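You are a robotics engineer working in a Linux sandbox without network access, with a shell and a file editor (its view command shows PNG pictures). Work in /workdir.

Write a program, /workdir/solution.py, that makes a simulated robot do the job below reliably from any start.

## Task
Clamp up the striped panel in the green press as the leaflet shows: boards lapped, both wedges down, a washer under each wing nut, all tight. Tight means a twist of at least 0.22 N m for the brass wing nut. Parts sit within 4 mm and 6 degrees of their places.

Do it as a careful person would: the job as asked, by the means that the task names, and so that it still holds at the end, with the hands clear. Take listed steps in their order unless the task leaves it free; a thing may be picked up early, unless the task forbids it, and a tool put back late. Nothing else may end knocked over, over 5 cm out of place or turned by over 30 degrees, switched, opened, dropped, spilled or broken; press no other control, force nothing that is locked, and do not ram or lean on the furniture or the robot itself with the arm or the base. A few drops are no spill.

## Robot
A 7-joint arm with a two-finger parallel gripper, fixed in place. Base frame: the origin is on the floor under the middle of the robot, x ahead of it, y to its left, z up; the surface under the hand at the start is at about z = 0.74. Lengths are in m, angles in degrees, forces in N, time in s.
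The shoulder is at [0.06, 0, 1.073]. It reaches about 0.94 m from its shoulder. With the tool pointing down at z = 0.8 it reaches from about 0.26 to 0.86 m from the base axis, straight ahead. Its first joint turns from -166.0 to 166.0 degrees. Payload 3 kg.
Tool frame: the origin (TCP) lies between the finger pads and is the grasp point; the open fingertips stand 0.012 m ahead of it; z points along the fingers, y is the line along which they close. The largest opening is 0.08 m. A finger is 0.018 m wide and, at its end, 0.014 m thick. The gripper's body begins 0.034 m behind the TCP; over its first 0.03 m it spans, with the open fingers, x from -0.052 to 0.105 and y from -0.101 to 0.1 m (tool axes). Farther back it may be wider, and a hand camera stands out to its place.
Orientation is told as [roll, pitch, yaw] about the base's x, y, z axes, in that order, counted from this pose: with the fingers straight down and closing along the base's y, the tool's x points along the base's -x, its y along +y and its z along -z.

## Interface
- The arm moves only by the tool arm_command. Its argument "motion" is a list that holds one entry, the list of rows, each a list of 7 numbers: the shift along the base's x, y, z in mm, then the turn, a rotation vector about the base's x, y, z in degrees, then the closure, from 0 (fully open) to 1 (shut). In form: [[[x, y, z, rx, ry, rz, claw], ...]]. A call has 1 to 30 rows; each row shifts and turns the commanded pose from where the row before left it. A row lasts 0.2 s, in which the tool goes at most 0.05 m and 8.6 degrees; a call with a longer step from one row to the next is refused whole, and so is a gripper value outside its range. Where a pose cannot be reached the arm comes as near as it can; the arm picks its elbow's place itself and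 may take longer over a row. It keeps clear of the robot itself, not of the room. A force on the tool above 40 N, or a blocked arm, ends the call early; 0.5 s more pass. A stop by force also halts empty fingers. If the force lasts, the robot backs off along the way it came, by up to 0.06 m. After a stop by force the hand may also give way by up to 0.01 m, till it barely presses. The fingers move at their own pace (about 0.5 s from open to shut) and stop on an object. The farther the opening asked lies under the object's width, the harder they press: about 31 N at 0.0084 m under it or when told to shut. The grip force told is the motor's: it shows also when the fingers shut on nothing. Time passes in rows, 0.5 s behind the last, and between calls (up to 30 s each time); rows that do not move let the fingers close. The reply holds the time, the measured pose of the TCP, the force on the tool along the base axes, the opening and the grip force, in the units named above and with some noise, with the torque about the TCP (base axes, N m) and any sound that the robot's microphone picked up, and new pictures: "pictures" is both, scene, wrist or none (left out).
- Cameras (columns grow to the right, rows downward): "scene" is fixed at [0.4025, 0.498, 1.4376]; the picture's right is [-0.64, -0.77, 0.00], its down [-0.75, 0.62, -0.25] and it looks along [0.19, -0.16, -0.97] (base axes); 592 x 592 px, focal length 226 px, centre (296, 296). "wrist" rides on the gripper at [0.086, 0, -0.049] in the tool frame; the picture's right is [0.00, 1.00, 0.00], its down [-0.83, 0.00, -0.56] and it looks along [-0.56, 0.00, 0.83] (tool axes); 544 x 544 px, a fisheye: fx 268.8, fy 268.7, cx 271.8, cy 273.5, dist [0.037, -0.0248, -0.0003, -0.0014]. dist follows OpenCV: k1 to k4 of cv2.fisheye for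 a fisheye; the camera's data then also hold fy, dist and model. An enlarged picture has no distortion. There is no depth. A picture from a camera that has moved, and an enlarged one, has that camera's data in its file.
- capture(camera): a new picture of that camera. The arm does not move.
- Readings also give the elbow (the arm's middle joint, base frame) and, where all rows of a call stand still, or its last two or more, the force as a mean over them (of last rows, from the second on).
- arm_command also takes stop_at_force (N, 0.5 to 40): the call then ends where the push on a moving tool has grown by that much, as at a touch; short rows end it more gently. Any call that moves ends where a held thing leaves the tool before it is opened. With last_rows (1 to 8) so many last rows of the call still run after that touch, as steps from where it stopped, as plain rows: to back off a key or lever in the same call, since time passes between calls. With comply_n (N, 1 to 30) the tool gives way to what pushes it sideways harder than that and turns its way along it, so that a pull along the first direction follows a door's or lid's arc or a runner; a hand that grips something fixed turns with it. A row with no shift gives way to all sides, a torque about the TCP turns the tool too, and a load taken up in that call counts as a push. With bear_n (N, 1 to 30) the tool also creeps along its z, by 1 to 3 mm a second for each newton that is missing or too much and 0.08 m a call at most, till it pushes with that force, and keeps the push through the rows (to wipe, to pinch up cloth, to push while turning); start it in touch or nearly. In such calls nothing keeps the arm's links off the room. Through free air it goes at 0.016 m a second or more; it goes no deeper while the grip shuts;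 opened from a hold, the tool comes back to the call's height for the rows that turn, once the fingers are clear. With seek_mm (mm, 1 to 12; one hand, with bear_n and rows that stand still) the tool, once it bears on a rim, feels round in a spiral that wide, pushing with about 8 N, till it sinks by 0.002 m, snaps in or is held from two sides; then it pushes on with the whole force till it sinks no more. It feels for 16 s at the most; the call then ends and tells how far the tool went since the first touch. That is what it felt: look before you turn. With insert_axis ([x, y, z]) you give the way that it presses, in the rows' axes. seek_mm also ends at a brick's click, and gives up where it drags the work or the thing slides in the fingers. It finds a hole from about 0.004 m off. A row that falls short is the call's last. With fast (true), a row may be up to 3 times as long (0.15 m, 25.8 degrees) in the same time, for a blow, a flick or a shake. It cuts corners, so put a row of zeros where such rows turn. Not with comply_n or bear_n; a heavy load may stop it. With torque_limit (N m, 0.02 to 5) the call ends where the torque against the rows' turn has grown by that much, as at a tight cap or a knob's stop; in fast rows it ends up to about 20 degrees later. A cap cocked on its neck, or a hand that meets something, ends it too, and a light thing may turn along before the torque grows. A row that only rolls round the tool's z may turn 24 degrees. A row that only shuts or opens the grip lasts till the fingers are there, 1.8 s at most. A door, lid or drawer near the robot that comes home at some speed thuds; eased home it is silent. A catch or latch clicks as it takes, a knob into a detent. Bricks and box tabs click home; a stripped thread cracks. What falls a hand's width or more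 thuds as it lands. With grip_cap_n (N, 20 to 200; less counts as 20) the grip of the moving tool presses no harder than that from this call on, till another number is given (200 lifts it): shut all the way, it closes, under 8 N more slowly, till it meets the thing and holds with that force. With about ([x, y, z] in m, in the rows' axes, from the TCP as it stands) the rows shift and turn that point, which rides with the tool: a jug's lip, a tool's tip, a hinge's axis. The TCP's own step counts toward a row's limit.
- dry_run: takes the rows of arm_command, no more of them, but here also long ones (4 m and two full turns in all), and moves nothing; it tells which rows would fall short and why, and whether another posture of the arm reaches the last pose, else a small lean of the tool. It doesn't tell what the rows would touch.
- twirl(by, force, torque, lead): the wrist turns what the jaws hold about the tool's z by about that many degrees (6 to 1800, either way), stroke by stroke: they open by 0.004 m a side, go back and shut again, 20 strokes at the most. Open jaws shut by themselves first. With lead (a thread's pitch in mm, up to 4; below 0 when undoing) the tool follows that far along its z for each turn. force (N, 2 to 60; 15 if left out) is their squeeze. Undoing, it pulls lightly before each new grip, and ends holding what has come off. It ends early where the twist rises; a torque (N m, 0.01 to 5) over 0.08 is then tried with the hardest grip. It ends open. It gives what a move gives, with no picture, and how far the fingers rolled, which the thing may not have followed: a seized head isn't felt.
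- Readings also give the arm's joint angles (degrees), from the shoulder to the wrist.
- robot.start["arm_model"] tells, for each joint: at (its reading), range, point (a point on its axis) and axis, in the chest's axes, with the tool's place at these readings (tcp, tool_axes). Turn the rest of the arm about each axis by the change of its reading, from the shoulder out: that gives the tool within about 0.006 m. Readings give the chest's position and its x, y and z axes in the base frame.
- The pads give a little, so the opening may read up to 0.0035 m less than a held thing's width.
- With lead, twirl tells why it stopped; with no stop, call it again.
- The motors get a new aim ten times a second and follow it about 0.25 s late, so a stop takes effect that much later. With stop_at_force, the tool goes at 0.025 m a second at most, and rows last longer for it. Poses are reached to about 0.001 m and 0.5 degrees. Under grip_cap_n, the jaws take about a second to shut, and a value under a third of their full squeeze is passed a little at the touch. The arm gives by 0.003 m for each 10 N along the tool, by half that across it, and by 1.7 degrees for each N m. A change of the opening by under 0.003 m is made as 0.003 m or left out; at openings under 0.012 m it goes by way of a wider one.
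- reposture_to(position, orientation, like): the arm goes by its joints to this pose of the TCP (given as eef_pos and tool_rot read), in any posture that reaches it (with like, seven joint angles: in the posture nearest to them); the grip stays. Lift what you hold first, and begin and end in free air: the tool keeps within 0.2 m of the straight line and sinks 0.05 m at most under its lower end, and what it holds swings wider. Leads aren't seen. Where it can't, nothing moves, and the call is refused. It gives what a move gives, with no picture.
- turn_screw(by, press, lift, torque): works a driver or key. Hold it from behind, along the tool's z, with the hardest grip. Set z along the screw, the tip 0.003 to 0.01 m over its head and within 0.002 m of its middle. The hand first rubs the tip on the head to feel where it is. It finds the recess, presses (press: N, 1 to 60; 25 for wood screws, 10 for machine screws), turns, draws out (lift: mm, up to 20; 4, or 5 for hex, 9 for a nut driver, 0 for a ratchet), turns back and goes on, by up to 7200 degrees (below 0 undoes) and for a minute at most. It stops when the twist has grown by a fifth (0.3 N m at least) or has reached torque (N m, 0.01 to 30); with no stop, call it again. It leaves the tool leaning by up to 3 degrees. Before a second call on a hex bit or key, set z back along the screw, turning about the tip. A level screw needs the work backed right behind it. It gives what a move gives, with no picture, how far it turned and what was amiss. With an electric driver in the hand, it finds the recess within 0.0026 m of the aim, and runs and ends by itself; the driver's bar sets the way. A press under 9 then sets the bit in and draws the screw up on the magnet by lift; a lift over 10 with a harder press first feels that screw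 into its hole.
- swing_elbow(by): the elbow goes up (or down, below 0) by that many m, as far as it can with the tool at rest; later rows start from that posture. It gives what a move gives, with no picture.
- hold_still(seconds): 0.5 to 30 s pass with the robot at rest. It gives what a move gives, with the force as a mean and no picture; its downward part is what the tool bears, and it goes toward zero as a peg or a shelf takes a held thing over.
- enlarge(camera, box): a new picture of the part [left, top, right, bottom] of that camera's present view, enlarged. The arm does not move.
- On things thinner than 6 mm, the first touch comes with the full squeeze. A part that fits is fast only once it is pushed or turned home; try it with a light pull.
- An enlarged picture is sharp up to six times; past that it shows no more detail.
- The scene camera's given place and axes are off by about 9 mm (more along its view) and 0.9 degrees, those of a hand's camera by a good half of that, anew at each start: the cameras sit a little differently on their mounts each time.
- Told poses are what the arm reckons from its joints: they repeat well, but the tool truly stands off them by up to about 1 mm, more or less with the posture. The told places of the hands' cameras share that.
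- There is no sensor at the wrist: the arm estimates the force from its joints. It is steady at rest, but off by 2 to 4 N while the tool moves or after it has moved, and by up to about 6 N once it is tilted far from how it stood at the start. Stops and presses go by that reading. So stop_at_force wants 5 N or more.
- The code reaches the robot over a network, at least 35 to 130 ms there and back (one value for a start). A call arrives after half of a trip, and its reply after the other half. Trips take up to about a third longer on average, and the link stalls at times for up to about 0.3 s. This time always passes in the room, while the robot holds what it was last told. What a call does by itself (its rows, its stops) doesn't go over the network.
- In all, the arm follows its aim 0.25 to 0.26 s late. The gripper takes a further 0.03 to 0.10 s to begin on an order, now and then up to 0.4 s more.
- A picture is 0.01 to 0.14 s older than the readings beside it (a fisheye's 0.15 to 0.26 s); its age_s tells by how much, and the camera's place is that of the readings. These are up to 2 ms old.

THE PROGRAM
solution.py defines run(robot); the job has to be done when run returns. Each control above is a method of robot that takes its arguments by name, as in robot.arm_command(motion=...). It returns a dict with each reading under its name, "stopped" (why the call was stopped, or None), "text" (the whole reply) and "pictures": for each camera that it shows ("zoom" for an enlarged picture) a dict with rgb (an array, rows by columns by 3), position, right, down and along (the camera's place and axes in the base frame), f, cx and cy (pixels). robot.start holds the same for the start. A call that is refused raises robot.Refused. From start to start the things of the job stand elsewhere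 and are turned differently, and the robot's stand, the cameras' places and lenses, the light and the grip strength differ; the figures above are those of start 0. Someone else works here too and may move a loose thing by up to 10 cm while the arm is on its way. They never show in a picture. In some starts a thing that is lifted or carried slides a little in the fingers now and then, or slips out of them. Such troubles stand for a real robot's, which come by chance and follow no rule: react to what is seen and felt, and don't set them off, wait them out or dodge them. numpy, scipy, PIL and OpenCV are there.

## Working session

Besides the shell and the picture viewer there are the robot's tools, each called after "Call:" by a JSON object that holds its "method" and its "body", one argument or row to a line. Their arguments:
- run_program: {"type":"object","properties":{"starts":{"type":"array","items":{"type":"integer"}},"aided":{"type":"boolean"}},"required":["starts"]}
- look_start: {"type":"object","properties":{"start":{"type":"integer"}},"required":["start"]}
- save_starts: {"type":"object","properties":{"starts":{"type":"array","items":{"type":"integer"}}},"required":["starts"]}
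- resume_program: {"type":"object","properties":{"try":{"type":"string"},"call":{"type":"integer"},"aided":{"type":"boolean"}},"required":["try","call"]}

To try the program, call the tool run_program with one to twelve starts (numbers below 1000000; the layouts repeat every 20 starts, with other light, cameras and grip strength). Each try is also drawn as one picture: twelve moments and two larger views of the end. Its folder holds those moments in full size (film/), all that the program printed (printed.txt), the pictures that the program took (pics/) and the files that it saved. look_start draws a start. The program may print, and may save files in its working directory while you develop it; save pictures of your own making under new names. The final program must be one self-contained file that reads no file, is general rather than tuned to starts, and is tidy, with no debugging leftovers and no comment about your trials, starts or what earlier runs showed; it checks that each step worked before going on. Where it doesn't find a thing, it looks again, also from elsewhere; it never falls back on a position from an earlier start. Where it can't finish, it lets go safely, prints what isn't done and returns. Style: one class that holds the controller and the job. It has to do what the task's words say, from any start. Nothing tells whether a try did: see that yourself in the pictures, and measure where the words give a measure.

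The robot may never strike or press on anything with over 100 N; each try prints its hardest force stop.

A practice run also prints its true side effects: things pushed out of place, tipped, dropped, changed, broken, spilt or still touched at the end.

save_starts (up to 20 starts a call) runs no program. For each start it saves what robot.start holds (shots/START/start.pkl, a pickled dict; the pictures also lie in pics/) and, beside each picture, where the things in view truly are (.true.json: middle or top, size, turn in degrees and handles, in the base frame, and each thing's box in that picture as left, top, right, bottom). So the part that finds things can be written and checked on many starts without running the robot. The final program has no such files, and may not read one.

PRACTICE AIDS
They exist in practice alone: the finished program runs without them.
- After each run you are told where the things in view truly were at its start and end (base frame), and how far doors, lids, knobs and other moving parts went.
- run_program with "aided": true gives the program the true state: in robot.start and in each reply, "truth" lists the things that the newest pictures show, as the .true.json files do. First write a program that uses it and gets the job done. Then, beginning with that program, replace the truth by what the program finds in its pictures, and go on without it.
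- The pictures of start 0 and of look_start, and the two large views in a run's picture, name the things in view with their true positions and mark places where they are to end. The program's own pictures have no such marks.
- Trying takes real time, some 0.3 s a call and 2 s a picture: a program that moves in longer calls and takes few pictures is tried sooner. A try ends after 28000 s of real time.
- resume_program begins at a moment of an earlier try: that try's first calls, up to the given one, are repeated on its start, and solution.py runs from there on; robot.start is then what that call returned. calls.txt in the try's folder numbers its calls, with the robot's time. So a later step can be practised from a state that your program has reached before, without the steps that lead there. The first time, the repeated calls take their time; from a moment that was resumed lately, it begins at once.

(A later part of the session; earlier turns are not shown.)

```bash
cd /workdir && cat src/d_find.py
```

```text
# ---------------------------------------------------------------- finding things

def ground_grid(centre, half, step, height):
    ticks = np.arange(-half, half, step)
    xs, ys = np.meshgrid(ticks + centre[0], ticks + centre[1])
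    return np.dstack([xs, ys, np.full_like(xs, height)])


def log_colours(rgb):
    return np.log(cv2.GaussianBlur(rgb.astype(np.float32), (0, 0), 1) + 6)


def is_green(colours):
    red, green, blue = np.moveaxis(colours, -1, 0)
    return (green - 0.7 * red - 0.3 * blue > 0.075) & (green > blue + 0.1) & (green > red - 0.05)


def green_base(pictures, centre, half):
    """The rough pose of the press's green base, its y pointing away from the robot, or None."""
    step, best, least = 4 * MM, None, 0.08
    grid = ground_grid(centre, half, step, BENCH_Z + 20 * MM)
    for picture in pictures:
        where = picture_pixels(picture, apply(inverse(camera_pose(picture)), grid))
        mask = is_green(log_colours(sample(picture["rgb"], where, 0))).astype(np.uint8)
        mask = cv2.morphologyEx(mask, cv2.MORPH_CLOSE, np.ones((7, 7), np.uint8))
        for outline in cv2.findContours(mask, cv2.RETR_EXTERNAL, cv2.CHAIN_APPROX_NONE)[0]:
            middle, sides, angle = cv2.minAreaRect(outline)
            misfit = np.abs(np.sort(sides) * step - (0.19, 0.31)).sum()
            if misfit < least:
                place = grid[0, 0] + np.r_[middle, 0] * step
                across = heading(place) + wrapped(angle + 90 * (sides[0] > sides[1]) - heading(place), 180)
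                best, least = pose(place, turn(UP, across - 90)), misfit
    return best


def press_in(view, rough):
    guesses = [thing("press", rough @ pose(rotation=turn(UP, angle))) for angle in (-2, 0, 2)]
    press = search(guesses, [view], lattice((27, 27, 24), 3), 3, others=())[0]
    fit(press, [view], reach=6, doubt=spread(8, (1, 1, 2)))
    return press


def best_supported(parts):
    return max(parts, key=lambda part: part.support)


def calibrate(rough, views, mount):
    """The press and the camera's mount that fit views of the press and the fingers.

    The press is taken to stand on the bench till the fingers tell its height more finely.
    """
    press = best_supported(press_in(view, rough @ pose(rotation=spin))
                           for view, spin in product(views[:2], spins(UP, (0, 180))))
    seen = [press_in(view, press.pose) for view in views]
    pairs = [(view.tool, inverse(view.camera) @ one.pose) for view, one in zip(views, seen)
             if one.support > 0.8 * press.support]

    def misfit(steps):
        corners = press.shape.corners[0]
        target = apply(nudged(press.pose, steps[:6]), corners)
        gaps = [apply(tool @ nudged(mount, steps[6:]) @ relative, corners) - target
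                for tool, relative in pairs]
        return np.r_[np.ravel(gaps), 0.2 * steps[6:9], 20 * (target[corners[:, 2] < 0, 2].mean() - BENCH_Z)] / MM

    steps = least_squares(misfit, np.zeros(12), x_scale=MM, loss="soft_l1").x
    press.pose, mount = nudged(press.pose, steps[:6]), nudged(mount, steps[6:])
    for reach, rise, with_fingers in ((3, 0.1, False), (3.5, 5, True)):
        for view in views:
            view.camera = view.tool @ mount
        mount = nudged(mount, fit(press, views, reach=reach, doubt=spread((5, 5, rise), 1),
                                  mount_doubt=spread(5, 0.7), with_fingers=with_fingers))
    return press, mount


def mark_foreground(view, material, centre, known):
    """Marks what stands out from the grey bench as this material, save the hand and known parts."""
    colours = log_colours(view.rgb)
    covered = silhouette(view, hand_parts(view.tool, view.opening) + known)
    view.clear = 1 - cv2.dilate(covered, np.ones((5, 5), np.uint8)).astype(np.float32)
    span = min(0.17, np.linalg.norm(view.camera[:3, 3] - centre) * len(covered) / view.f / 2)
    where = project(view, ground_grid(centre, span, span / 40, BENCH_Z))
    bench = np.exp(sample(colours, where)[sample(view.clear * ~is_green(colours), where, 0) > 0.99])
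    if len(bench) < 100:
        bench = np.full((1, 3), 130.0)
    tint = bench[:, 0] - bench[:, 2]
    bench = bench[tint <= np.percentile(tint, 45)]
    view.light = colours.mean(2)
    view.tint = colours - np.median(np.log(bench), axis=0).astype(np.float32)
    red, green, blue = np.moveaxis(view.tint, -1, 0)
    bright = np.clip((np.exp(view.light) - np.percentile(bench.mean(1), 85) - 15) / 35, 0, 1)
    warm = np.clip((red - blue - 0.1) / 0.2, 0, 1)
    yellow = np.clip((green - blue - 1.2 * np.abs(red - green) - 0.04) / 0.2, 0, 1)
    strength = {"wood": warm + bright, "steel": bright - warm - yellow, "brass": yellow + 0.7 * (warm + bright)}
    view.foreground = (np.clip(strength[material], 0, 1) * view.clear).astype(np.float32)
    view.foreground[is_green(colours) & (red < green - 0.08)] = 0


def foreground_map(views, grid):
    """The foreground that the views agree on, at the height of a grid."""
    layers = []
    for view in views:
        where = project(view, grid)
        filled = cv2.morphologyEx(sample(view.foreground, where), cv2.MORPH_CLOSE,
                                  cv2.getStructuringElement(cv2.MORPH_ELLIPSE, (5, 5)))
        layers.append(np.where(sample(view.clear, where, 0) > 0.99, filled, 2))
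    least = np.min(layers, axis=0)
    return np.where(least < 2, least, 0).astype(np.float32)


def patches(views, centre, half, height, sizes):
    """Places and headings of foreground patches of about these sizes (mm), the clearest first."""
    step = 2.0
    grid = ground_grid(centre, half, step * MM, height)
    image = foreground_map(views, grid)
    pivot = ((len(image) - 1) / 2,) * 2
    best, headings = np.zeros_like(image), np.zeros_like(image)
    for length, width in sizes:
        cells = int(length / step), int(width / step)
        for angle in np.arange(0, 180, min(30, 450 / length)):
            matrix = cv2.getRotationMatrix2D(pivot, angle, 1)
            level = cv2.warpAffine(image, matrix, image.shape)
            inside = cv2.blur(level, (cells[0] - 1 | 1, cells[1] - 1 | 1))
            strips = cv2.blur(level, (3, cells[1] | 1)), cv2.blur(level, (cells[0] | 1, 3))
            round_about = [np.roll(strip, side * (count // 2 + 3), axis)
                           for strip, count, axis in zip(strips, cells, (1, 0)) for side in (1, -1)]
            contrast = inside - 0.5 * np.mean(round_about, axis=0) - 0.3 * np.max(round_about, axis=0)
            contrast = cv2.warpAffine(contrast, matrix, image.shape, flags=cv2.WARP_INVERSE_MAP | 1)
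            headings[contrast > best] = angle
            best = np.maximum(best, contrast)
    found = []
    while best.max() > 0.25 and len(found) < 12:
        row, column = np.unravel_index(best.argmax(), best.shape)
        frame = pose(grid[row, column], turn(UP, headings[row, column]))
        found.append(SimpleNamespace(pose=frame, score=best[row, column]))
        local = np.abs(apply(inverse(frame), grid)) / MM
        best[(local[..., 0] < 0.6 * length + 8) & (local[..., 1] < 0.6 * width + 8)] = 0
    return found


def find_mat(views, near):
    """The mat near a pose: it is a little lighter than the bench. Wood must be marked in the views."""
    step, best, mat = 2 * MM, 0.0, None
    flat = ground_grid((0, 0), 0.26, step, 0)
    size = np.ptp(SHAPES["mat"].points, axis=0)
    bare = [np.where(cv2.erode(view.clear * (view.foreground < 0.2), np.ones((5, 5))), view.light, np.nan)
            for view in views]
    for angle in np.arange(-30, 30.1, 0.75):
        frame = near @ pose(rotation=turn(UP, angle))
        lights = np.array([sample(light, project(view, apply(frame, flat)), np.nan)
                           for view, light in zip(views, bare)])
        score, shift = 0.0, np.zeros(3)
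        for axis, rows in enumerate((lights, lights.transpose(0, 2, 1))):
            slopes = np.ma.masked_invalid(rows[:, 70:-70:2, 2:] - rows[:, 70:-70:2, :-2])
            rises = np.ma.median(slopes, axis=(0, 1)).filled(0) * np.minimum(slopes.count((0, 1)) / 40, 1)
            rises += 5 * np.clip(slopes.filled(0), -0.15, 0.15).mean((0, 1))
            span = round(size[axis] / step)
            pairs = rises[:-span] - rises[span:]
            score, shift[axis] = score + pairs.max(), flat[0, pairs.argmax() + 1, 0] + size[axis] / 2
        if score > best:
            best, mat = score, thing("mat", frame @ pose(shift), support=score)
    return mat


def find_leaflet(view, near):
    """The leaflet that stands about at a pose, leaning toward its x, or None."""
    mark_foreground(view, "wood", near[:3, 3], [])
    guesses = [thing("leaflet", near @ pose(rotation=turn(UP, angle))) for angle in range(-21, 22, 3)]
    leaflet = search(guesses, [view], lattice((150, 150, 0), 7.5), 7.5)[0]
    fit(leaflet, [view], reach=12, doubt=spread((10, 10, 2), (1, 1, 3)))
    return leaflet if leaflet.support > 0.3 else None


def spins(axis, angles):
    return [turn(axis, angle) for angle in angles]


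def all_attitudes(step, period):
    """Rotations about step degrees apart, for a shape that repeats after period degrees round its z."""
    attitudes = []
    for tilt in np.arange(0, 181, step):
        count = max(1, round(360 * np.sin(np.radians(tilt)) / step))
        attitudes += [turn(UP, way) @ turn((1, 0, 0), tilt) @ turn(UP, roll)
                      for way in np.arange(count) * 360 / count for roll in np.arange(0, period, step)]
    return attitudes


def bar_attitudes(rolls, pitches, yaws=(0,)):
    """Attitudes of a bar that lies about along x."""
    return list(Rotation.from_euler("xyz", list(product(rolls, pitches, yaws)), degrees=True).as_matrix())


def family(kinds, count, least_support, material, sizes, height, attitudes, look_alikes=(np.eye(3),)):
    return SimpleNamespace(**locals())


# Sizes are those of a part's patch from above, at its height over the bench (mm). Attitudes are
# tried in sets, the likeliest first. Look-alikes are turns after which a part looks much the same.
FAMILIES = {
    "caul": family(["caul"], 4, 0.42, "wood", [(290, 22)], 18,
                   [bar_attitudes([0], [0], np.arange(-4, 4.1, 0.5)),
                    bar_attitudes(range(-75, 91, 15), range(-4, 5, 2), range(-2, 3))]),
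    "board": family(["lapped board", "first board", "last board"], 6, 0.36, "wood", [(160, 34)], 18,
                    [[attitude @ spin for attitude in bar_attitudes(*ranges) for spin in spins(UP, (90, -90))]
                     for ranges in (([0], [0], range(-6, 7)), (range(-40, 41, 10), (-4, 0, 4), (-2, 0, 2)))],
                    spins(UP, (0, 180))),
    "washer": family(["washer"], 4, 0.5, "steel", [(22, 22)], 19,
                     [[np.eye(3)], [attitude for attitude in all_attitudes(15, 1) if attitude[2, 2] > 0.4]]),
    "nut": family(["nut"], 4, 0.42, "brass", [(34, 14), (20, 20)], 15,
                  [spins(UP, range(0, 180, 10))
                   + [spin @ turn((1, 0, 0), 120) for spin in spins(UP, range(0, 360, 10))],
                   all_attitudes(20, 180)]),
    "wedge": family(["wedge"], 2, 0.62, "wood", [(48, 22), (22, 22)], 23,
                    [spins(UP, range(0, 90, 10))
                     + [spin @ turn((0, 1, 0), 90) for spin in spins(UP, range(0, 180, 10))],
                     [attitude for attitude in all_attitudes(15, 90) if attitude[2, 2] > -0.1]],
                    [spin @ end for spin in spins(UP, (0, 90)) for end in spins((1, 0, 0), (0, 180))]),
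}


def resting(kind, position, attitude, level):
    """A part over a position, its lowest point on a level."""
    depth = (SHAPES[kind].points @ attitude[2]).min()
    return thing(kind, pose((*position[:2], level - depth), attitude))


def strays(group, centre, views, supports):
    """Guesses of how a part of a family may lie on the supports near a centre, the likeliest first."""
    half, found = max(length for length, _ in group.sizes) / 2, []
    step, attitudes = 4, group.attitudes[0]
    if half > 50:
        along_x = rotation_between(long_axis(thing(group.kinds[0], pose())), np.eye(3)[0])
        step, attitudes = 7, bar_attitudes([0], np.arange(-2, 3) * 750 / half, np.arange(0, 180, 400 / half)) @ along_x
    shifts = lattice((100, 100, 44), step)
    heights = (centre + shifts)[:, 2] - height_under(centre + shifts, supports)
    guesses = []
    for strip in np.array_split(shifts[(heights > 0) & (heights < 1.2 * half * MM)], 4):
        guesses += search([thing(group.kinds[0], pose(centre, attitude)) for attitude in attitudes], views, strip, step)
    for guess in sorted(guesses, key=lambda guess: -guess.score):
        if all(distance(guess, other) > 0.02 for other in found):
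            found.append(guess)
    return found


def identify(group, rough, levels, views, others):
    """The part of a family that close views show near a rough pose, resting on one of the levels."""
    step, fitted = 3, []
    shifts = np.vstack([lattice((12, 12, 0), step) + UP * (level - levels[0]) for level in levels])
    for attitudes, doubt in zip(group.attitudes, (spread((10, 10, 0.3), (0.1, 0.1, 20)), spread(10, 20))):
        guesses = [resting(kind, rough[:3, 3], rough[:3, :3] @ attitude, levels[0])
                   for kind in group.kinds for attitude in attitudes]
        leaders = []
        for guess in search(guesses, views, shifts, step):
            if len(leaders) < 3 and all(np.trace(guess.pose[:3, :3].T @ other.pose[:3, :3]) < 2.98
                                        for other in leaders):
                leaders.append(guess)
        for guess in leaders:
            fit(guess, views, others, reach=4, doubt=doubt)
        lead = best_supported(leaders)
        variants = [thing(kind, lead.pose @ pose(rotation=twist))
                    for kind in group.kinds for twist in group.look_alikes]
        for variant in variants:
            fit(variant, views, others, reach=3)
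        fitted += variants
        if best_supported(fitted).support > 0.7:
            break
    part = best_supported(fitted)
    if part.kind in ("caul", "washer") and part.pose[2, 2] < 0:
        part.pose = part.pose @ pose(rotation=turn((1, 0, 0), 180))
    return part


def relocate(part, view, others, pivot, twists, reaches, doubts):
    """Finds a part near its known pose in one view. The farther off a pose is, the better it must fit.

    It is sought turned by the twists and shifted within the reaches (mm), in the axes of the pivot.
    The two doubts are those of a part that has stayed and of one that has not. Tells whether it stayed.
    """
    axes, expected = pivot[:3, :3], inverse(pivot) @ part.pose
    guesses = [thing(part.kind, pivot @ pose(rotation=twist) @ expected) for twist in twists]
    guesses = [thing(part.kind, part.pose), thing(part.kind, part.pose),
               *search(guesses, [view], lattice(reaches, 1.5) @ axes.T, 1.5, others)[:4]]
    for index, guess in enumerate(guesses):
        fit(guess, [view], others, reach=2.5, doubt=doubts[index > 0], play=EXACT, axes=axes)
        change = inverse(pivot) @ guess.pose @ inverse(expected)
        off = np.linalg.norm(change[:3, 3]) / MM + np.degrees(Rotation.from_matrix(change[:3, :3]).magnitude())
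        guess.merit = guess.support - (index > 0) * min(0.02 + 0.005 * off, 0.12)
    best = max(guesses, key=lambda guess: guess.merit)
    part.pose, part.support = best.pose, best.support
    return best is guesses[0]


def nut_over_washer(nut, level, view):
    """A nut near its known pose and the washer on a level under it, as one view shows them.

    The nut gives a line of sight; its size and the washer tell where on that line it is.
    """
    def nut_near(position, reaches, doubt):
        guesses = [thing("nut", pose(position, spin)) for spin in spins(UP, range(0, 180, 4))]
        guesses = search(guesses, [view], lattice(reaches, 1), 1, others=())[:3]
        for guess in guesses:
            fit(guess, [view], reach=2, doubt=spread(doubt, (0.1, 0.1, 5)), play=EXACT)
        return best_supported(guesses)

    rough, pairs = nut_near(nut.pose[:3, 3], (10, 10, 0), 3), []
    sight = rough.pose[:3, 3] - view.camera[:3, 3]
    for height in level + NUT_OVER_WASHER + np.arange(-1, 9, 0.7) * MM:
        above = thing("nut", shifted(rough.pose, sight / sight[2] * (height - rough.pose[2, 3])))
        washer = thing("washer", pose((*above.pose[:2, 3], level)))
        for part, others in ((washer, [above]), (above, [])):
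            fit(part, [view], others, reach=1.5, doubt=spread((1, 1, 0.1), 0.1), play=EXACT)
        pairs.append((above, washer))
    _, washer = max(pairs, key=lambda pair: pair[0].support + pair[1].support)
    seen = nut_near(washer.pose[:3, 3] + UP * (NUT_OVER_WASHER + 4 * MM), (0, 0, 5), (0.3, 0.3, 1))
    seen.support = max(seen.support, rough.support)
    return seen, washer


def is_walnut(board, views):
    """Walnut is redder for its brightness than pale wood."""
    face = apply(board.pose, lattice((8, 60, 0), 4) + (-3 * MM, 0, 7 * MM))
    tints = np.vstack([sample(view.tint, project(view, face)[None])[0] for view in views])
    red, green, _ = np.median(tints, axis=0)
    return red - green > 0.06 + 0.2 * max(green, 0)


def has_plain_top(board, views, others):
    """Whether a board's top runs out to its +x side, where the others have their tongue."""
    rims = [thing(kind, board.pose) for kind in ("last board", "lapped board")]
    for rim in rims:
        rim.shape = copy(rim.shape)
        rim.shape.edges = rim.shape.edges[(rim.shape.edges[:, :3:2] > (10 * MM, 5 * MM)).all(1)]
        fit(rim, views, others, reach=1, doubt=spread(0.3, 0.1))
    return rims[0].support > 4 * rims[1].support + 0.15


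def overhang_evidence(board, view, others, side):
    """Above 0 if a view shows a notch under this side of the board's near end, below 0 if solid wood.

    The notch's place is compared with the wood beside and over it; where those two differ, the end is hidden.
    """
    behind = apply(inverse(board.pose), view.camera[:3, 3])[1]
    middles = [(side * x, np.copysign(79.5, behind), z) for x, z in ((14.7, -3.3), (8.5, -3.3), (14, 3))]
    spots = apply(board.pose, np.array(middles)[:, None] * MM + lattice((1.3, 0, 1.3), 0.4))
    notch, beside, over = sample(view.layers[0], project(view, spots), np.nan).mean(1)
    covered = any(hidden(np.vstack(spots), view.camera[:3, 3], other, MM).any()
                  for other in hand_parts(view.tool, view.opening) + others)
    if abs(behind) < 0.13 or covered or np.isnan([notch, beside, over]).any() or np.linalg.norm(beside - over) > 2:
        return 0.0
    return min(np.linalg.norm(notch - beside) - 1, 1.0)


def family_of(kind):
    return next(name for name, group in FAMILIES.items() if kind in group.kinds)
```

```bash
cd /workdir && cat src/e_arm.py src/f_stock.py
```

```text
# ---------------------------------------------------------------- the controller and the job

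class PanelClamper:
    def __init__(self, robot):
        self.robot = robot
        self.reading = robot.start
        self.claw = 0.0
        self.arm = {key: np.array(value, float) for key, value in robot.start["arm_model"].items()}
        self.arm["axis"] = unit(self.arm["axis"])
        self.arm["tool"] = pose(self.arm["tcp"],
                                Rotation.from_matrix(self.arm["tool_axes"].T).as_matrix())
        self.chest = pose(robot.start["chest position"], np.array(robot.start["chest axes"]).T)
        self.lens = robot.start["pictures"]["wrist"]
        self.told_mount = inverse(self.tool) @ camera_pose(self.lens)
        self.mount = self.told_mount
        self.press = None
        self.bench = None
        self.furniture = []
        self.placed = []
        self.loose = []
        self.wanted = None
        self.held = None
        self.failed_picks = []
        self.false_patches = []

    # ------------------------------------------------------------ moving

    @property
    def tool(self):
        tilt = Rotation.from_euler("xyz", self.reading["tool_rot"], degrees=True).as_matrix()
        return pose(self.reading["eef_pos"], tilt @ FINGERS_DOWN)

    @property
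    def opening(self):
        return self.reading["gripper_width"]

    def joints_for(self, target):
        return solve_joints(self.arm, inverse(self.chest) @ target)

    def command(self, rows, **options):
        """Runs rows of shifts (mm) and turns (degrees); tells whether all of them ran."""
        rows = [[*map(float, row), self.claw] for row in rows]
        for first in range(0, len(rows), 30):
            try:
                self.reading = self.robot.arm_command(motion=[rows[first:first + 30]], **options)
            except self.robot.Refused as refusal:
                raise Mishap(f"a move was refused: {refusal}") from refusal
            if self.reading["stopped"] or "out of reach" in self.reading["text"]:
                return False
        return True

    def move(self, *targets, stride=40, rest=0, **options):
        """Goes straight from pose to pose, by stride mm a row, and rests for some rows."""
        rows, start = [], self.tool
        for target in targets:
            rows += rows_between(start, target, stride)
            start = target
        return self.command(rows + [STILL] * rest, **options)

    def settle(self, target, tolerance):
        """Comes to a pose finely. The arm ignores steps under 1 mm, so it goes by way of a lift."""
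        for _ in range(3):
            if np.linalg.norm(self.tool[:3, 3] - target[:3, 3]) < tolerance:
                return
            self.move(shifted(target, 3 * MM * UP))
            self.move(target, rest=1)

    def set_opening(self, opening):
        self.claw = float(np.clip(1 - opening / FULL_OPENING, 0, 1))
        self.command([STILL] * 2)

    def carried(self, tool):
        """The hand and what it holds, were the tool at this pose."""
        load = [thing(self.held.kind, tool @ self.held.in_hand)] if self.held else []
        return hand_parts(tool, self.opening, "body") + load

    def leeway(self, tool):
        """How far the wrist, the hand and its load are from tall things."""
        tall = [part for part in self.furniture if part.kind in ("wall", "wall lamp", "leaflet")]
        moving = [thing("wrist", along_tool(tool, -0.21)), *self.carried(tool)]
        return min((gap_between(*pair, 0.03) for pair in product(moving, tall)), default=0.03)

    def in_reach(self, tool):
        """A pose in the air, moved as far away from the robot as the arm needs."""
        outward = 0.01 * unit(tool[:3, 3] * (1, 1, 0))
        return next((shifted(tool, outward * step) for step in range(20)
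                     if self.joints_for(shifted(tool, outward * (step - 1))) is not None), tool)

    def route(self, target, short_cut):
        """Stops up in the air on the way to a pose; by the middle of the bench where a straight way is not clear."""
        ends = [self.in_reach(shifted(end, UP * max(0.0, CRUISE_Z - min(map(lowest, self.carried(end))))))
                for end in (self.tool, target)]
        way, needed = poses_between(*ends, 40), 0.8 * min(map(self.leeway, ends))
        if short_cut and all(self.leeway(step) >= needed and self.joints_for(step) is not None for step in way):
            return ends
        lane = [way[0], way[len(way) // 2], way[-1]]
        if self.bench is not None:
            lane = [pose(apply(self.bench, np.clip(apply(inverse(self.bench), stop[:3, 3]), *LANE)), stop[:3, :3])
                    for stop in lane]
        return [ends[0], *map(self.in_reach, lane), ends[1]]

    def travel(self, target, rest=0):
        """Goes up, over everything on the bench, and down to a pose."""
        for short_cut in (True, False):
            if self.move(*self.route(target, short_cut), target, rest=rest):
                return
            if self.reading["stopped"]:
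                raise Mishap(f"the arm was stopped on its way: {self.reading['stopped']}")
            self.lift_elbow(tolerance=0)
        raise OutOfReach("the arm did not reach its goal")

    def lift_elbow(self, tolerance=12):
        """The elbow wanders sideways over long moves; this brings it back over the arm."""
        joints = self.joints_for(self.tool)
        if joints is not None and abs(joints[4] - self.reading["joint angles"][4]) < tolerance:
            return
        place = self.tool[:2, 3] * np.clip(1, *np.array([0.4, 0.62]) / np.linalg.norm(self.tool[:2, 3]))
        high = pose((*place, max(self.tool[2, 3], CRUISE_Z + 0.06)), tool_axes(lean_and_yaw(self.tool)[1]))
        joints = self.joints_for(high)
        if not self.move(*self.route(high, short_cut=True), high) and not self.reading["stopped"]:
            self.move(high, stride=15)
        if joints is not None and self.tool[2, 3] > CRUISE_Z:
            with suppress(self.robot.Refused):
                self.reading = self.robot.reposture_to(
                    position=high[:3, 3].tolist(), orientation=[0, 0, heading(-high[:3, 0])], like=joints.tolist())

    # ------------------------------------------------------------ looking

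    def look(self, points):
        """An enlarged picture of the wrist camera that spans these points."""
        where = picture_pixels(self.lens, apply(inverse(self.tool @ self.mount), points))
        middle = np.clip((where.min(0) + where.max(0)) / 2, 90, 454)
        half = np.clip((where.max(0) - where.min(0)) / 2, 45, None)
        box = np.clip([*(middle - half), *(middle + half)], 40, 504).astype(int).tolist()
        picture = self.robot.enlarge(camera="wrist", box=box)["pictures"]["zoom"]
        tool = camera_pose(picture) @ inverse(self.told_mount)
        return make_view(picture, tool, self.mount, self.opening)

    def bring_camera(self, eye, yaw, pitches=(0, -10, -20)):
        """Brings the camera to a place, or as near to it as the arm reaches."""
        for shift in sorted(lattice((240, 240, 0), 20), key=np.linalg.norm):
            for pitch in pitches:
                axes = tool_axes(yaw, pitch)
                target = pose(eye + shift - axes @ self.mount[:3, 3], axes)
                if (0.33 < np.linalg.norm(target[:2, 3]) < 0.9 and self.leeway(target) > 0.025
                        and self.joints_for(target) is not None):
                    self.travel(target, rest=2)
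                    return
        raise OutOfReach("a viewpoint is out of reach")

    def look_round(self, centre, points, yaw, offsets, pitches=(0, -10, -20)):
        """Pictures of points from several places, given as offsets (ahead, left, up) from a centre."""
        views = []
        for offset in offsets:
            self.bring_camera(centre + turn(UP, yaw) @ offset, yaw, pitches)
            views.append(self.look(points))
        return views

    def spot_press(self):
        """The rough pose of the press, from the first pictures or from a look round."""
        rough = green_base(self.robot.start["pictures"].values(), (0, 0), 0.9)
        for azimuth in (0, 45, -45, 90, -90):
            if rough is None:
                self.bring_camera(turn(UP, azimuth) @ (0.35, 0, 0) + (BENCH_Z + 0.38) * UP, azimuth, (20, 0))
                rough = green_base(self.robot.capture(camera="wrist")["pictures"].values(), (0, 0), 0.9)
        if rough is None:
            raise Mishap("the green press was not found")
        return rough

    def find_press(self):
        """Finds the press, and from it and the fingers how the camera truly sits on the hand."""
        rough = self.spot_press()
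        for height in (0.28, 0.32, 0.25):
            centre, yaw = rough[:3, 3], heading(rough[:3, 1])
            frame = apply(rough, block((-185, 185), (-125, 125), (0, 60)) * MM)
            views = self.look_round(centre, frame, yaw, [(-0.06, 0, height + 0.06)], (20, 10, 0))
            self.lift_elbow()
            closer = green_base(self.robot.capture(camera="wrist")["pictures"].values(), centre[:2], 0.3)
            rough = rough if closer is None else closer
            views += self.look_round(centre, frame, yaw, [(-0.15, 0.12, height), (-0.15, -0.12, height)])
            views += self.look_round(centre, frame, yaw + 90, [(-0.19, 0, height - 0.02)])
            self.travel(pose(apply(rough, (0, -0.04, 0.055)), tool_axes(yaw)), rest=2)
            views.append(self.look(apply(self.tool, block((0, 9), (-65, 65), (0, 60)) * MM)))
            press, mount = calibrate(rough, views, self.mount)
            if press.support > 0.55 and abs(lowest(press) - BENCH_Z) < 2.5 * MM:
                break
        if press.support < 0.55:
            raise Mishap("the press does not look as it should")
        self.press, self.mount = press, mount
        self.bench = pose((*press.pose[:2, 3], BENCH_Z), turn(UP, self.facing - 90))
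        self.furniture = [thing("wall", self.bench @ pose(rotation=spin) @ pose((BENCH_HALF_LENGTH, 0, 0)))
                          for spin in spins(UP, (0, 180))] + [thing("wall lamp", self.bench)]

    @property
    def facing(self):
        """The heading across the press, away from the robot."""
        away = heading(self.press.pose[:3, 3])
        return away + wrapped(heading(self.press.pose[:3, 1]) - away, 180)

    def shift_press(self, seen):
        """Moves the press, and what is in it, along the bench to where it was seen."""
        change = inverse(self.press.pose) @ seen.pose
        self.press.pose = self.press.pose @ pose(change[:3, 3] * (1, 1, 0), turn(UP, heading(change[:3, 0])))
        for part in self.placed:
            part.pose = self.press.pose @ part.seat

    def follow_press(self, view, others=(), reach=2.5, doubt=spread((1, 1, 0.25), (0.02, 0.02, 0.15))):
        """Corrects the press's place by a view, which also makes up for the arm's error in this posture."""
        others, seen = [*self.placed, *others], thing("press", self.press.pose)
        fit(seen, [view], others, reach=reach, doubt=doubt, play=EXACT)
        if seen.support < 0.5:
            moved, = search([thing("press", self.press.pose)], [view], lattice((9, 9, 0), 1), 1, others)
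            fit(moved, [view], others, reach=reach, doubt=doubt, play=EXACT)
            seen = moved if moved.support > seen.support + 0.15 else seen
        if seen.support > 0.3:
            self.shift_press(seen)
        return seen.support > 0.3

    def find_press_again(self):
        centre = self.press.pose[:3, 3]
        frame = apply(self.press.pose, block((-230, 230), (-170, 170), (0, 60)) * MM)
        view, = self.look_round(centre, frame, self.facing, [(-0.12, 0, 0.32)])
        wide = dict(reach=6, doubt=spread((8, 8, 0.25), (0.02, 0.02, 2)))
        if not self.follow_press(view, **wide):
            guesses = [thing("press", self.press.pose @ pose(rotation=spin))
                       for spin in spins(UP, range(-30, 31, 2))]
            self.shift_press(search(guesses, [view], lattice((110, 110, 0), 5), 5, others=())[0])
            self.follow_press(view, **wide)

    # ------------------------------------------------------------ taking stock

    @property
    def fixed(self):
        return [self.press, *self.placed]

    @property
    def mats(self):
        return [part for part in self.furniture if part.kind == "mat"]

    @property
    def leaflets(self):
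        return [part for part in self.furniture if part.kind == "leaflet"]

    def on_press(self, part):
        return height_under(part.pose[:3, 3], [self.press]) > MAT_Z

    def locate_leaflet(self):
        near = self.bench @ pose((0, 0.2, 0), turn(UP, 90))
        span = apply(near, block((-70, 150), (-330, 330), (0, 260)) * MM)
        view, = self.look_round(near[:3, 3], span, heading(near[:3, 0]), [(-0.3, 0, 0.44)], (-10, -20))
        self.furniture += filter(None, [find_leaflet(view, near)])

    def survey(self, frame, height):
        """Three pictures from high above a stretch of the bench."""
        centre = frame[:3, 3]
        offsets = [(-0.08, 0, height + 0.03), (-0.11, 0.15, height), (-0.11, -0.15, height)]
        rim = centre + lathe([(280, 0)]) * MM
        views = self.look_round(centre, rim, heading(centre), offsets, (10, 0, -10, -20))
        self.lift_elbow()
        return views

    def examine(self, name, rough, levels):
        """Looks closely at a patch; the part of that family which lies there, or None."""
        group, centre = FAMILIES[name], rough[:3, 3]
        half, yaw = max(length for length, _ in group.sizes) / 2, heading(centre)
        if half > 50:
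            yaw += wrapped(heading(rough[:3, 0]) - yaw, 180)
        back = 0.09 + 1.3 * half * MM
        offsets = [(-back, 0.085, 0.165), (-0.7 * half * MM, 0, 0.19 + 0.3 * half * MM), (-back, -0.085, 0.165)]
        span = apply(rough, block((-half - 20, half + 20), (-35, 35), (-15, 25)) * MM)
        views = self.look_round(centre, span, yaw, offsets)
        others = self.fixed + self.loose
        for view in views:
            mark_foreground(view, group.material, centre, others)
            ignore_edges(view, self.fixed)
        floors = height_under(apply(rough, lattice((min(half + 10, 60), 20, 0), 20)), self.mats + self.fixed)
        levels = np.r_[levels, floors, [WASHER_BAR_Z] * (name == "washer")]
        part = identify(group, rough, np.unique(levels.round(3)), views, others)
        if (part.support < group.least_support or lowest(part) < BENCH_Z - 5 * MM
                or any(gap_between(part, other) < -4 * MM or encloses(other, part.pose[:3, 3]) for other in others)):
            return None
        part.walnut = name == "board" and is_walnut(part, views)
        return self.tell_board(part, views, others) if name == "board" else part

    def tell_board(self, board, views, others):
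        """Tells which of the boards of its wood this one is, and which way round it lies."""
        variants = [thing("lapped board", board.pose @ pose(rotation=spin)) for spin in spins(UP, (0, 180))]
        for variant in variants:
            fit(variant, views, others, reach=3)
        lapped, kind, notched = best_supported(variants), "lapped board", np.inf
        if board.walnut and not any(part.walnut for part in self.placed):
            notched = self.weigh_ends(lapped, views, others, sides=[-1])
            kind = kind if notched > 0 else "first board"
        elif not board.walnut and has_plain_top(lapped, views, others):
            kind = "last board"
            if self.weigh_ends(lapped, views, others, sides=[-1, 1]) < 0:
                lapped.pose = lapped.pose @ pose(rotation=turn(UP, 180))
        board = thing(kind, lapped.pose, walnut=board.walnut, notched=notched)
        fit(board, views, others, reach=2)
        return board

    def compare_walnut_boards(self):
        """Of three walnut boards, the one that looks least notched is the edge board."""
        boards = sorted((part for part in self.loose if part.walnut), key=lambda board: board.notched)
        kinds = [kind for kind, walnut in PANEL if walnut]
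        if len(boards) == len(kinds):
            for board, kind in zip(boards, kinds):
                board.kind, board.shape = kind, SHAPES[kind]

    def weigh_ends(self, board, views, others, sides):
        """The evidence for an overhang on a board's -x side; looks at its ends till that is clear."""
        def weigh(view):
            return sum(-side * overhang_evidence(board, view, others, side) for side in sides)

        evidence = sum(map(weigh, views))
        outward = board.pose[:3, 1] * np.sign(board.pose[:2, 1] @ board.pose[:2, 3])
        for ahead, left in ((outward, 0), (-outward, 0.04), (-outward, -0.04)):
            if abs(evidence) < 1.1:
                end = board.pose[:3, 3] - 0.08 * ahead
                with suppress(OutOfReach):
                    view, = self.look_round(end, end + lattice((20, 20, 0), 20), heading(ahead), [(-0.12, left, 0.165)])
                    evidence += weigh(view)
        return evidence

    def add_part(self, name, rough, levels=()):
        """Adds the part at a patch to the loose ones; tells whether one lies there."""
        count = len(self.loose)
        with suppress(OutOfReach):
            self.loose += filter(None, [self.examine(name, rough, levels)])
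        return len(self.loose) > count

    def missing(self, name):
        group = FAMILIES[name]
        return group.count - sum(part.kind in group.kinds for part in self.loose + self.placed)

    def follow_mat(self, frame, views):
        """Finds a mat. If it has been moved, the parts that lay on it have to be found anew."""
        for view in views:
            mark_foreground(view, "wood", frame[:3, 3], self.fixed)
        seen = find_mat(views, frame)
        mat = next((mat for mat in self.mats if distance(mat, seen) < 0.3), None)
        if mat is None:
            self.furniture.append(seen)
        elif np.linalg.norm(apply(seen.pose - mat.pose, mat.shape.points), axis=1).max() > 0.01:
            self.loose = [part for part in self.loose if height_under(part.pose[:3, 3], [mat]) == BENCH_Z]
            change = seen.pose @ inverse(mat.pose)
            for part in [mat, *(part for part in self.furniture if part.kind == "washer bar"
                                and distance(part, mat) < 0.25)]:
                part.pose = change @ part.pose

    def take_stock(self, wanted=None, places=MAT_PLACES, height=0.34):
        """Finds the loose parts that are not yet known, from above these places beside the press.

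        Patches that came to nothing before are only tried again for the wanted family.
        """
        frames = [self.bench @ pose((right, -0.03, MAT_Z - BENCH_Z)) for right in places]
        surveys = [(frame, self.survey(frame, height)) for frame in frames]
        for frame, views in surveys * (places == MAT_PLACES):
            self.follow_mat(frame, views)
        for name, group in FAMILIES.items():
            found = []
            for frame, views in surveys * (self.missing(name) > 0):
                for view in views:
                    mark_foreground(view, group.material, frame[:3, 3], self.fixed + self.loose + self.leaflets)
                found += patches(views, frame[:3, 3], 0.3, BENCH_Z + group.height * MM, group.sizes)
            tries = 6 if name == wanted else 4
            for patch in sorted(found, key=lambda patch: -self.promise(name, patch)):
                if tries and self.missing(name) > 0 and self.promise(name, patch) > (-1 if name == wanted else 0):
                    if not self.add_part(name, patch.pose):
                        self.false_patches.append((name, patch))
                        tries -= 1
        self.compare_walnut_boards()

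    def promise(self, name, patch):
        """How likely a patch is to be a part of that family which is not yet known."""
        right, away, _ = apply(inverse(self.bench), patch.pose[:3, 3])
        front = BENCH_FRONT + (0.012 if name in ("caul", "board") else -0.015)
        if (abs(right) > BENCH_HALF_LENGTH - 0.03 or not front < away < 0.3
                or any(distance(part, patch) < 0.02 for part in self.loose)):
            return -np.inf
        corner = SHAPES["mat"].points.max(0)[:2]
        off_mats = min(np.linalg.norm(np.maximum(np.abs(inverse(mat.pose) @ patch.pose)[:2, 3] - corner, 0))
                       for mat in self.mats)
        in_vain = sum(old_name == name and distance(old, patch) < 0.015 for old_name, old in self.false_patches)
        return patch.score - min(2.5 * off_mats, 0.4) - 0.6 * np.sqrt(in_vain)

    def parts_for(self, place):
        """The loose parts that would fit a place. Where none is known, looks again, also from elsewhere."""
        name = family_of(place.kind)
        for round_number, (places, height) in enumerate([*SEARCH_ROUNDS, (None, None)]):
            parts = [part for part in self.loose if (part.kind, part.walnut) == (place.kind, place.walnut)]
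            if parts or places is None:
                return parts
            if round_number or self.missing(name) <= 0:
                self.loose = [part for part in self.loose if family_of(part.kind) != name]
            self.take_stock(name, places, height)
            for right in places * (round_number > 0):
                if self.missing(name) > 0:
                    self.seek_stray(name, apply(self.bench, (right, 0, 0)))

    def seek_stray(self, name, place):
        """Seeks a part that may have fallen onto the press or onto other parts; tells whether it was found."""
        centre = np.array([*place[:2], BENCH_Z + 0.046])
        offsets = [(-0.11, 0.1, 0.21), (-0.04, 0, 0.25), (-0.11, -0.1, 0.21)]
        views = self.look_round(centre, centre + lathe([(160, 0)]) * MM, heading(centre), offsets)
        supports = self.mats + self.fixed + self.loose
        for view in views:
            ignore_edges(view, supports + self.leaflets)
        return any(self.add_part(name, lengthwise(guess), lowest(guess) + np.array([-4, 0, 4]) * MM)
                   for guess in strays(FAMILIES[name], centre, views, supports)[:3])

    def find_again(self, part, stayed):
        """Takes stock to find a part; one that has probably stayed is first sought where it was last known."""
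        name, place = family_of(part.kind), part.pose[:3, 3]
        rough = pose((*place[:2], height_under(place, self.mats + self.fixed) + 0.01),
                     turn(UP, heading(long_axis(part))))
        if not (stayed and (self.add_part(name, rough) or self.seek_stray(name, place))):
            self.take_stock(name)
            if not stayed and self.missing(name) > 0:
                self.seek_stray(name, place)
```

```bash
cd /workdir && sed -n 1,260p src/g_handle.py
```

```text
    # ------------------------------------------------------------ planning

    def obstacles(self, without=None):
        return [part for part in self.furniture + self.fixed + self.loose if part is not without]

    def reaches(self, tool):
        """Whether the arm comes to a pose and to one before it, with reach to spare and its wrist clear."""
        for back in (APPROACH, 0):
            joints = self.joints_for(along_tool(tool, -back))
            if joints is None or joints[3] < 37 or abs(joints[4]) > 115 or not -190 < joints[6] < 100:
                return False
            links = [thing("flange", along_tool(tool, -back)),
                     thing("wrist", pose(apply(self.chest, arm_frames(self.arm, joints)[0][5])))]
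            if (min(map(lowest, links)) < BENCH_Z + 0.015
                    or any(gap_between(*pair, 0.01) < 0.01 for pair in product(links, self.obstacles()))):
                return False
        return True

    def pick_option(self, part, at, grip):
        """The slack of each finger and the risk of taking a part at a pose by a grip, or None.

        Fingers that do not close along a washer's bar may catch it and turn the mat.
        """
        if lean_of(at @ grip.pose) > MOST_LEAN:
            return None
        obstacles = self.obstacles(without=part)
        at = shifted(at, UP * sunk_by(thing(part.kind, at), obstacles))
        tool, gaps = at @ grip.pose, {}
        for slack in (5 * MM, 3.2 * MM, 2 * MM):
            gaps[slack] = min(slack, hand_gap(tool, grip.width + 2 * slack, [*obstacles, thing(part.kind, at)]))
            if gaps[slack] > 0.7 * slack:
                break
        slack = max(gaps, key=lambda slack: round(gaps[slack], 4))
        if gaps[slack] < 0.5 * MM:
            return None
        gap = min(gaps[slack], hand_gap(tool, grip.width, obstacles),
                  hand_gap(along_tool(tool, -0.012), grip.width + 2 * slack, obstacles))
        if gap < 0.5 * MM or not self.reaches(tool):
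            return None
        shunned = sum(np.abs(tool - failed).max() < 0.02 for failed in self.failed_picks)
        stretch = max(0.0, 46 - self.joints_for(tool)[3]) / 3
        askew = any(bar.kind == "washer bar" and distance(bar, thing(part.kind, at)) < 0.012
                    and abs(bar.pose[:3, 0] @ tool[:3, 1]) < 0.9 for bar in obstacles)
        return slack, lean_of(tool) / 30 + max(0.0, 3 - gap / MM) + stretch + 4 * askew + SHUNNED * shunned

    def release_height(self, part, tool, width, most):
        """How far over a pose the hand must let go of a part to touch nothing, or None."""
        obstacles = self.obstacles(without=part)

        def clear(rise):
            return all(hand_gap(shifted(tool, UP * rise), width + extra, obstacles, HAND_MARGIN) >= HAND_MARGIN
                       for extra in (2 * RELEASE_SLACK, 0))

        rises = np.arange(0, most + 0.1 * MM, 0.5 * MM)
        first = 0 if clear(0) else bisect_left(rises, True, key=clear) if clear(most) else None
        if first is None or first == len(rises) or not self.reaches(shifted(tool, UP * rises[first])):
            return None
        return rises[first]

    def landing(self, part, grip, goals, most_drop, budget=np.inf, known=None):
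        """The best of some (goal, cost) pairs, given cheapest first, to bring a gripped part to, or None."""
        best, known = None, {} if known is None else known
        for goal, cost in islice(goals, 48):
            if cost >= budget:
                break
            tool = goal @ grip.pose
            key = tuple(tool.round(4).ravel())
            if key not in known:
                known[key] = self.release_height(part, tool, grip.width, most_drop)
            if known[key] is not None and cost + known[key] / (5 * MM) < budget:
                budget = cost + known[key] / (5 * MM)
                best = SimpleNamespace(part=part, grip=grip, goal=goal, drop=known[key], cost=budget)
        return best

    def plan(self, part, grips, goals_for, most_drop):
        """The cheapest way to take a part and to bring it to one of the goals for that grip, or None."""
        best, least, known = None, np.inf, {}
        for grip in sorted(grips, key=lambda grip: grip.cost):
            option = grip.cost < least and self.pick_option(part, part.pose, grip)
            if option:
                slack, risk = option
                plan = self.landing(part, grip, goals_for(grip), most_drop, least - grip.cost - risk, known)
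                if plan:
                    plan.slack, plan.risk, plan.cost = slack, risk, plan.cost + grip.cost + risk
                    best, least = plan, plan.cost
        return best

    def plan_for_press(self, part, place):
        """Brings a part to its place with the camera looking ahead, or with a nut, ready for a half turn."""
        goals = [self.press.pose @ seat for seat in place.seats]
        facing = self.facing
        if part.kind == "nut":
            facing = heading(goals[0][:3, 3]) + STROKE_END + 180

        def goals_for(grip):
            return cheapest_first((goal, abs(wrapped(heading(-(goal @ grip.pose)[:3, 0]) - facing)) / 120)
                                  for goal in goals)

        return self.plan(part, [grip for grip in GRIPS[part.kind] if grip.exact], goals_for, place.most_drop)

    def room_on(self, mat, part):
        """A function that tells how far points on a mat are from its edges and from other things."""
        step, corner = 4 * MM, SHAPES["mat"].points.max(0)[:2]

        def cells(points):
            return ((apply(inverse(mat.pose), points)[..., :2] + corner) / step + 1).astype(np.int32)

        free = np.pad(np.ones((2 * corner[::-1] / step).astype(int), np.uint8), 1)
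        for other in self.obstacles(without=part):
            if other.kind != "mat":
                cv2.fillConvexPoly(free, cv2.convexHull(cells(apply(other.pose, other.shape.points))), 0)
        room = cv2.distanceTransform(free, cv2.DIST_L2, 3) * step
        return lambda points: sample(room, cells(points), 0)

    def goals_aside(self, part):
        """A function that gives (goal, cost) pairs on the mats for a grip.

        The part is stood upright where an exact grip can take it; failing that it is only moved to
        where it can be stood upright.
        """
        rooms = [(apply(mat.pose, lattice((105, 150, 0), 15)), heading(mat.pose[:3, 0]), self.room_on(mat, part))
                 for mat in self.mats]
        outline, known = part.shape.skin[::1 + len(part.shape.skin) // 60], {}
        exact = [grip for grip in GRIPS[part.kind] if grip.exact]
        righting = [grip for grip in GRIPS[part.kind]
                    if lean_of(part.pose @ grip.pose) <= MOST_LEAN and ways_to_stand(part.kind, grip)]

        def spots_for(attitude, cost):
            for (spots, mat_yaw, room), tool_yaw in product(rooms, range(0, 360, 90)):
                turned = turn(UP, mat_yaw + tool_yaw) @ attitude
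                gaps = room(spots[:, None] + outline @ turned.T).min(1)
                costs = (np.maximum(0.06 - gaps, 0) / 0.02 + np.abs(np.hypot(*spots.T[:2]) - 0.55) / 0.1
                         + np.linalg.norm(spots - part.pose[:3, 3], axis=1) / 0.3 + np.where(gaps < 0.008, np.inf, 0))
                for _ in range(5):
                    spot = spots[costs.argmin()]
                    twist = abs(wrapped(mat_yaw + tool_yaw - heading(spot) - 30)) / 180
                    if costs.min() < np.inf:
                        yield resting(part.kind, spot, turned, MAT_Z).pose, cost + costs.min() + twist
                    costs[np.linalg.norm(spots - spot, axis=1) < 0.04] = np.inf

        def handy(goal):
            key = tuple(goal.round(3).ravel())
            if key not in known:
                known[key] = any(self.pick_option(part, settled(part.kind, goal, MAT_Z).pose, grip)
                                 for grip in (exact if goal[2, 2] > UPRIGHT else righting))
            return known[key]

        def goals_for(grip):
            goals = []
            for attitude, cost in ways_to_stand(part.kind, grip) or [(part.pose[:3, :3], ONLY_MOVED)]:
                tool_yaw = lean_and_yaw(pose(rotation=attitude) @ grip.pose)[1]
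                goals += spots_for(turn(UP, -tool_yaw) @ attitude, cost)
            return (pair for pair in cheapest_first(goals) if handy(pair[0]))

        return goals_for

    def pushes(self, part, swerves):
        """The pushes that the shut fingers have room for, and the part too if it swerves by so much (mm).

        A part that stands on its head is pushed at its top, to tip it over.
        """
        def has_room(frame, left):
            places = [thing(part.kind, shifted(frame, left * swerve * MM)) for swerve in swerves]
            return any(all(gap_between(place, other) > -1.5 * MM for other in obstacles) for place in places)

        obstacles, middle, lengths = self.obstacles(without=part), part.pose[:3, 3], (0.02, 0.035, 0.05, 0.07, 0.1)
        top = apply(part.pose, part.shape.points)[:, 2].max()
        levels = [level for level in (BENCH_Z, MAT_Z, lowest(part)) if level < top - 3.5 * MM]
        leans = spins(unit(np.cross(middle, UP)), (0, 15, 35) if np.hypot(*middle[:2]) > 0.6 else (0, -20))
        if gap_between(part, self.press, 0.05) < 0.05:
            leans += spins(self.press.pose[:3, 1] * np.sign(apply(inverse(self.press.pose), middle)[0]), (28, 45))
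        angles = [*heading(long_axis(part)) + np.arange(0, 360, 90 if part.shape.radius > 0.05 else 45),
                  *self.facing + np.arange(0, 360, 90)]
        if part.kind in ("nut", "wedge") and part.pose[2, 2] < -0.9:
            levels, lengths = [top - 0.01], [0.7 * (top - lowest(part))]
            angles = heading(part.pose[:3, 1]) + np.array([0, 180])
        for length, angle in product(lengths, angles):
            way, left, _ = turn(UP, angle).T
            moved = [shifted(part.pose, way * length * share) for share in (0.3, 0.6, 1)]
            goal = settled(part.kind, moved[-1], height_under(middle + way * length, self.mats + self.fixed)).pose
            if (apply(inverse(self.bench), goal[:3, 3])[1] < BENCH_FRONT + 0.02 + 0.2 * length
                    or not all(has_room(frame, left) for frame in [*moved, goal])):
                continue
            for side, lean, level, twist in product((0, 4 * MM, -4 * MM), leans, levels, (90, -90, 0, 180)):
                start = shifted(behind(part, way, lean @ tool_axes(angle + twist), level), side * left)
                path = [shifted(start, way * step) for step in np.linspace(0, length + 4 * MM, 4)]
                if all(hand_gap(tool, 0, obstacles) > MM and self.reaches(tool) for tool in path):
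                    yield SimpleNamespace(part=part, start=start, end=path[-1], goal=goal)
                    break

    def plan_push(self, parts):
        """The shortest push that brings one of some parts to where it can be taken, or None."""
        return next((push for part in parts for push in self.pushes(part, [0])
                     if any(self.pick_option(part, push.goal, grip) for grip in GRIPS[part.kind])), None)

    def plan_sweep(self, parts):
        """The push that takes one of some parts farthest out from beside the press and the leaflet, or None."""
        def gain(push):
            rear = apply(self.bench, (0, 0.04, 0))
            return np.linalg.norm(push.goal[:3, 3] - rear) - np.linalg.norm(push.part.pose[:3, 3] - rear)

        return max((push for part in parts if gap_between(part, self.press, 0.06) < 0.06
                    for push in self.pushes(part, range(-9, 10, 3)) if gain(push) > 0), key=gain, default=None)

    # ------------------------------------------------------------ handling

    def lower(self, target, force=8):
        """Goes to a pose, the last stretch slowly; tells whether it got there without a touch."""
        way = target[:3, 3] - self.tool[:3, 3]
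        near = shifted(target, -unit(way) * min(np.linalg.norm(way), 0.012))
        rows = rows_between(self.tool, near, 4.5) + rows_between(near, target, 2.5)
        return self.command(rows, stop_at_force=force)

    def look_at(self, part, margin=0.01, ahead=0.03):
        """A picture of a part, or of as much of it as is not farther ahead of the fingers than this."""
        points = apply(inverse(self.tool) @ part.pose, part.shape.skin)
        points = points[points[:, 0] > min(-ahead, points[:, 0].max() - 0.06)]
        return self.look(apply(self.tool, points + margin * unit(points - points.mean(0))))

    def take_on(self, part):
        """Takes a part off the loose ones, so that it is sought anew after a mishap."""
        self.loose.remove(part)
        self.wanted = part

    def see_again(self, part):
        """Makes sure that a loose part is still there, and corrects its pose."""
        self.take_on(part)
        fit(part, [self.look_at(part)], self.obstacles(), reach=2.5, doubt=spread((1.5, 1.5, 0.4), (0.5, 0.5, 1.5)))
        if part.support < 0.35:
            raise Mishap(f"the {part.kind} is no longer where it was")

    def pick(self, plan):
        part, grip = plan.part, plan.grip
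        self.failed_picks.append(part.pose @ grip.pose)
        self.set_opening(grip.width + 2 * plan.slack)
        self.travel(along_tool(part.pose @ grip.pose, -APPROACH), rest=2)
        self.see_again(part)
        tool = part.pose @ grip.pose
        self.move(along_tool(tool, -0.028), stride=15)
        if not self.lower(tool) or np.linalg.norm((self.tool - tool)[:3, 3]) > 2 * MM:
            raise Mishap(f"the fingers did not get round the {part.kind}")
        self.set_opening(grip.width - 3 * MM)
        self.set_opening(0)
        if not -4.5 * MM < self.opening - grip.width < 2 * MM:
            raise Mishap(f"the fingers did not close on the {part.kind}")
        self.failed_picks.pop()
        part.taken_as = shifted(inverse(grip.pose), (inverse(self.tool) @ tool)[:3, 3] * (1, 0, 1))
        if not self.move(shifted(self.tool, 0.015 * UP), stride=5, stop_at_force=12):
            raise Mishap(f"the {part.kind} did not come up")
        part.grip, part.in_hand, self.held = grip, part.taken_as, part

    def see_in_hand(self):
        """Finds how the held part sits in the fingers, which square it but may let it slide.

        Between two pictures the hand comes down a little, so that only the part keeps its place in them.
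        """
        part, views = self.held, []
        for step in (None, SIDESTEP):
            if step is not None:
```

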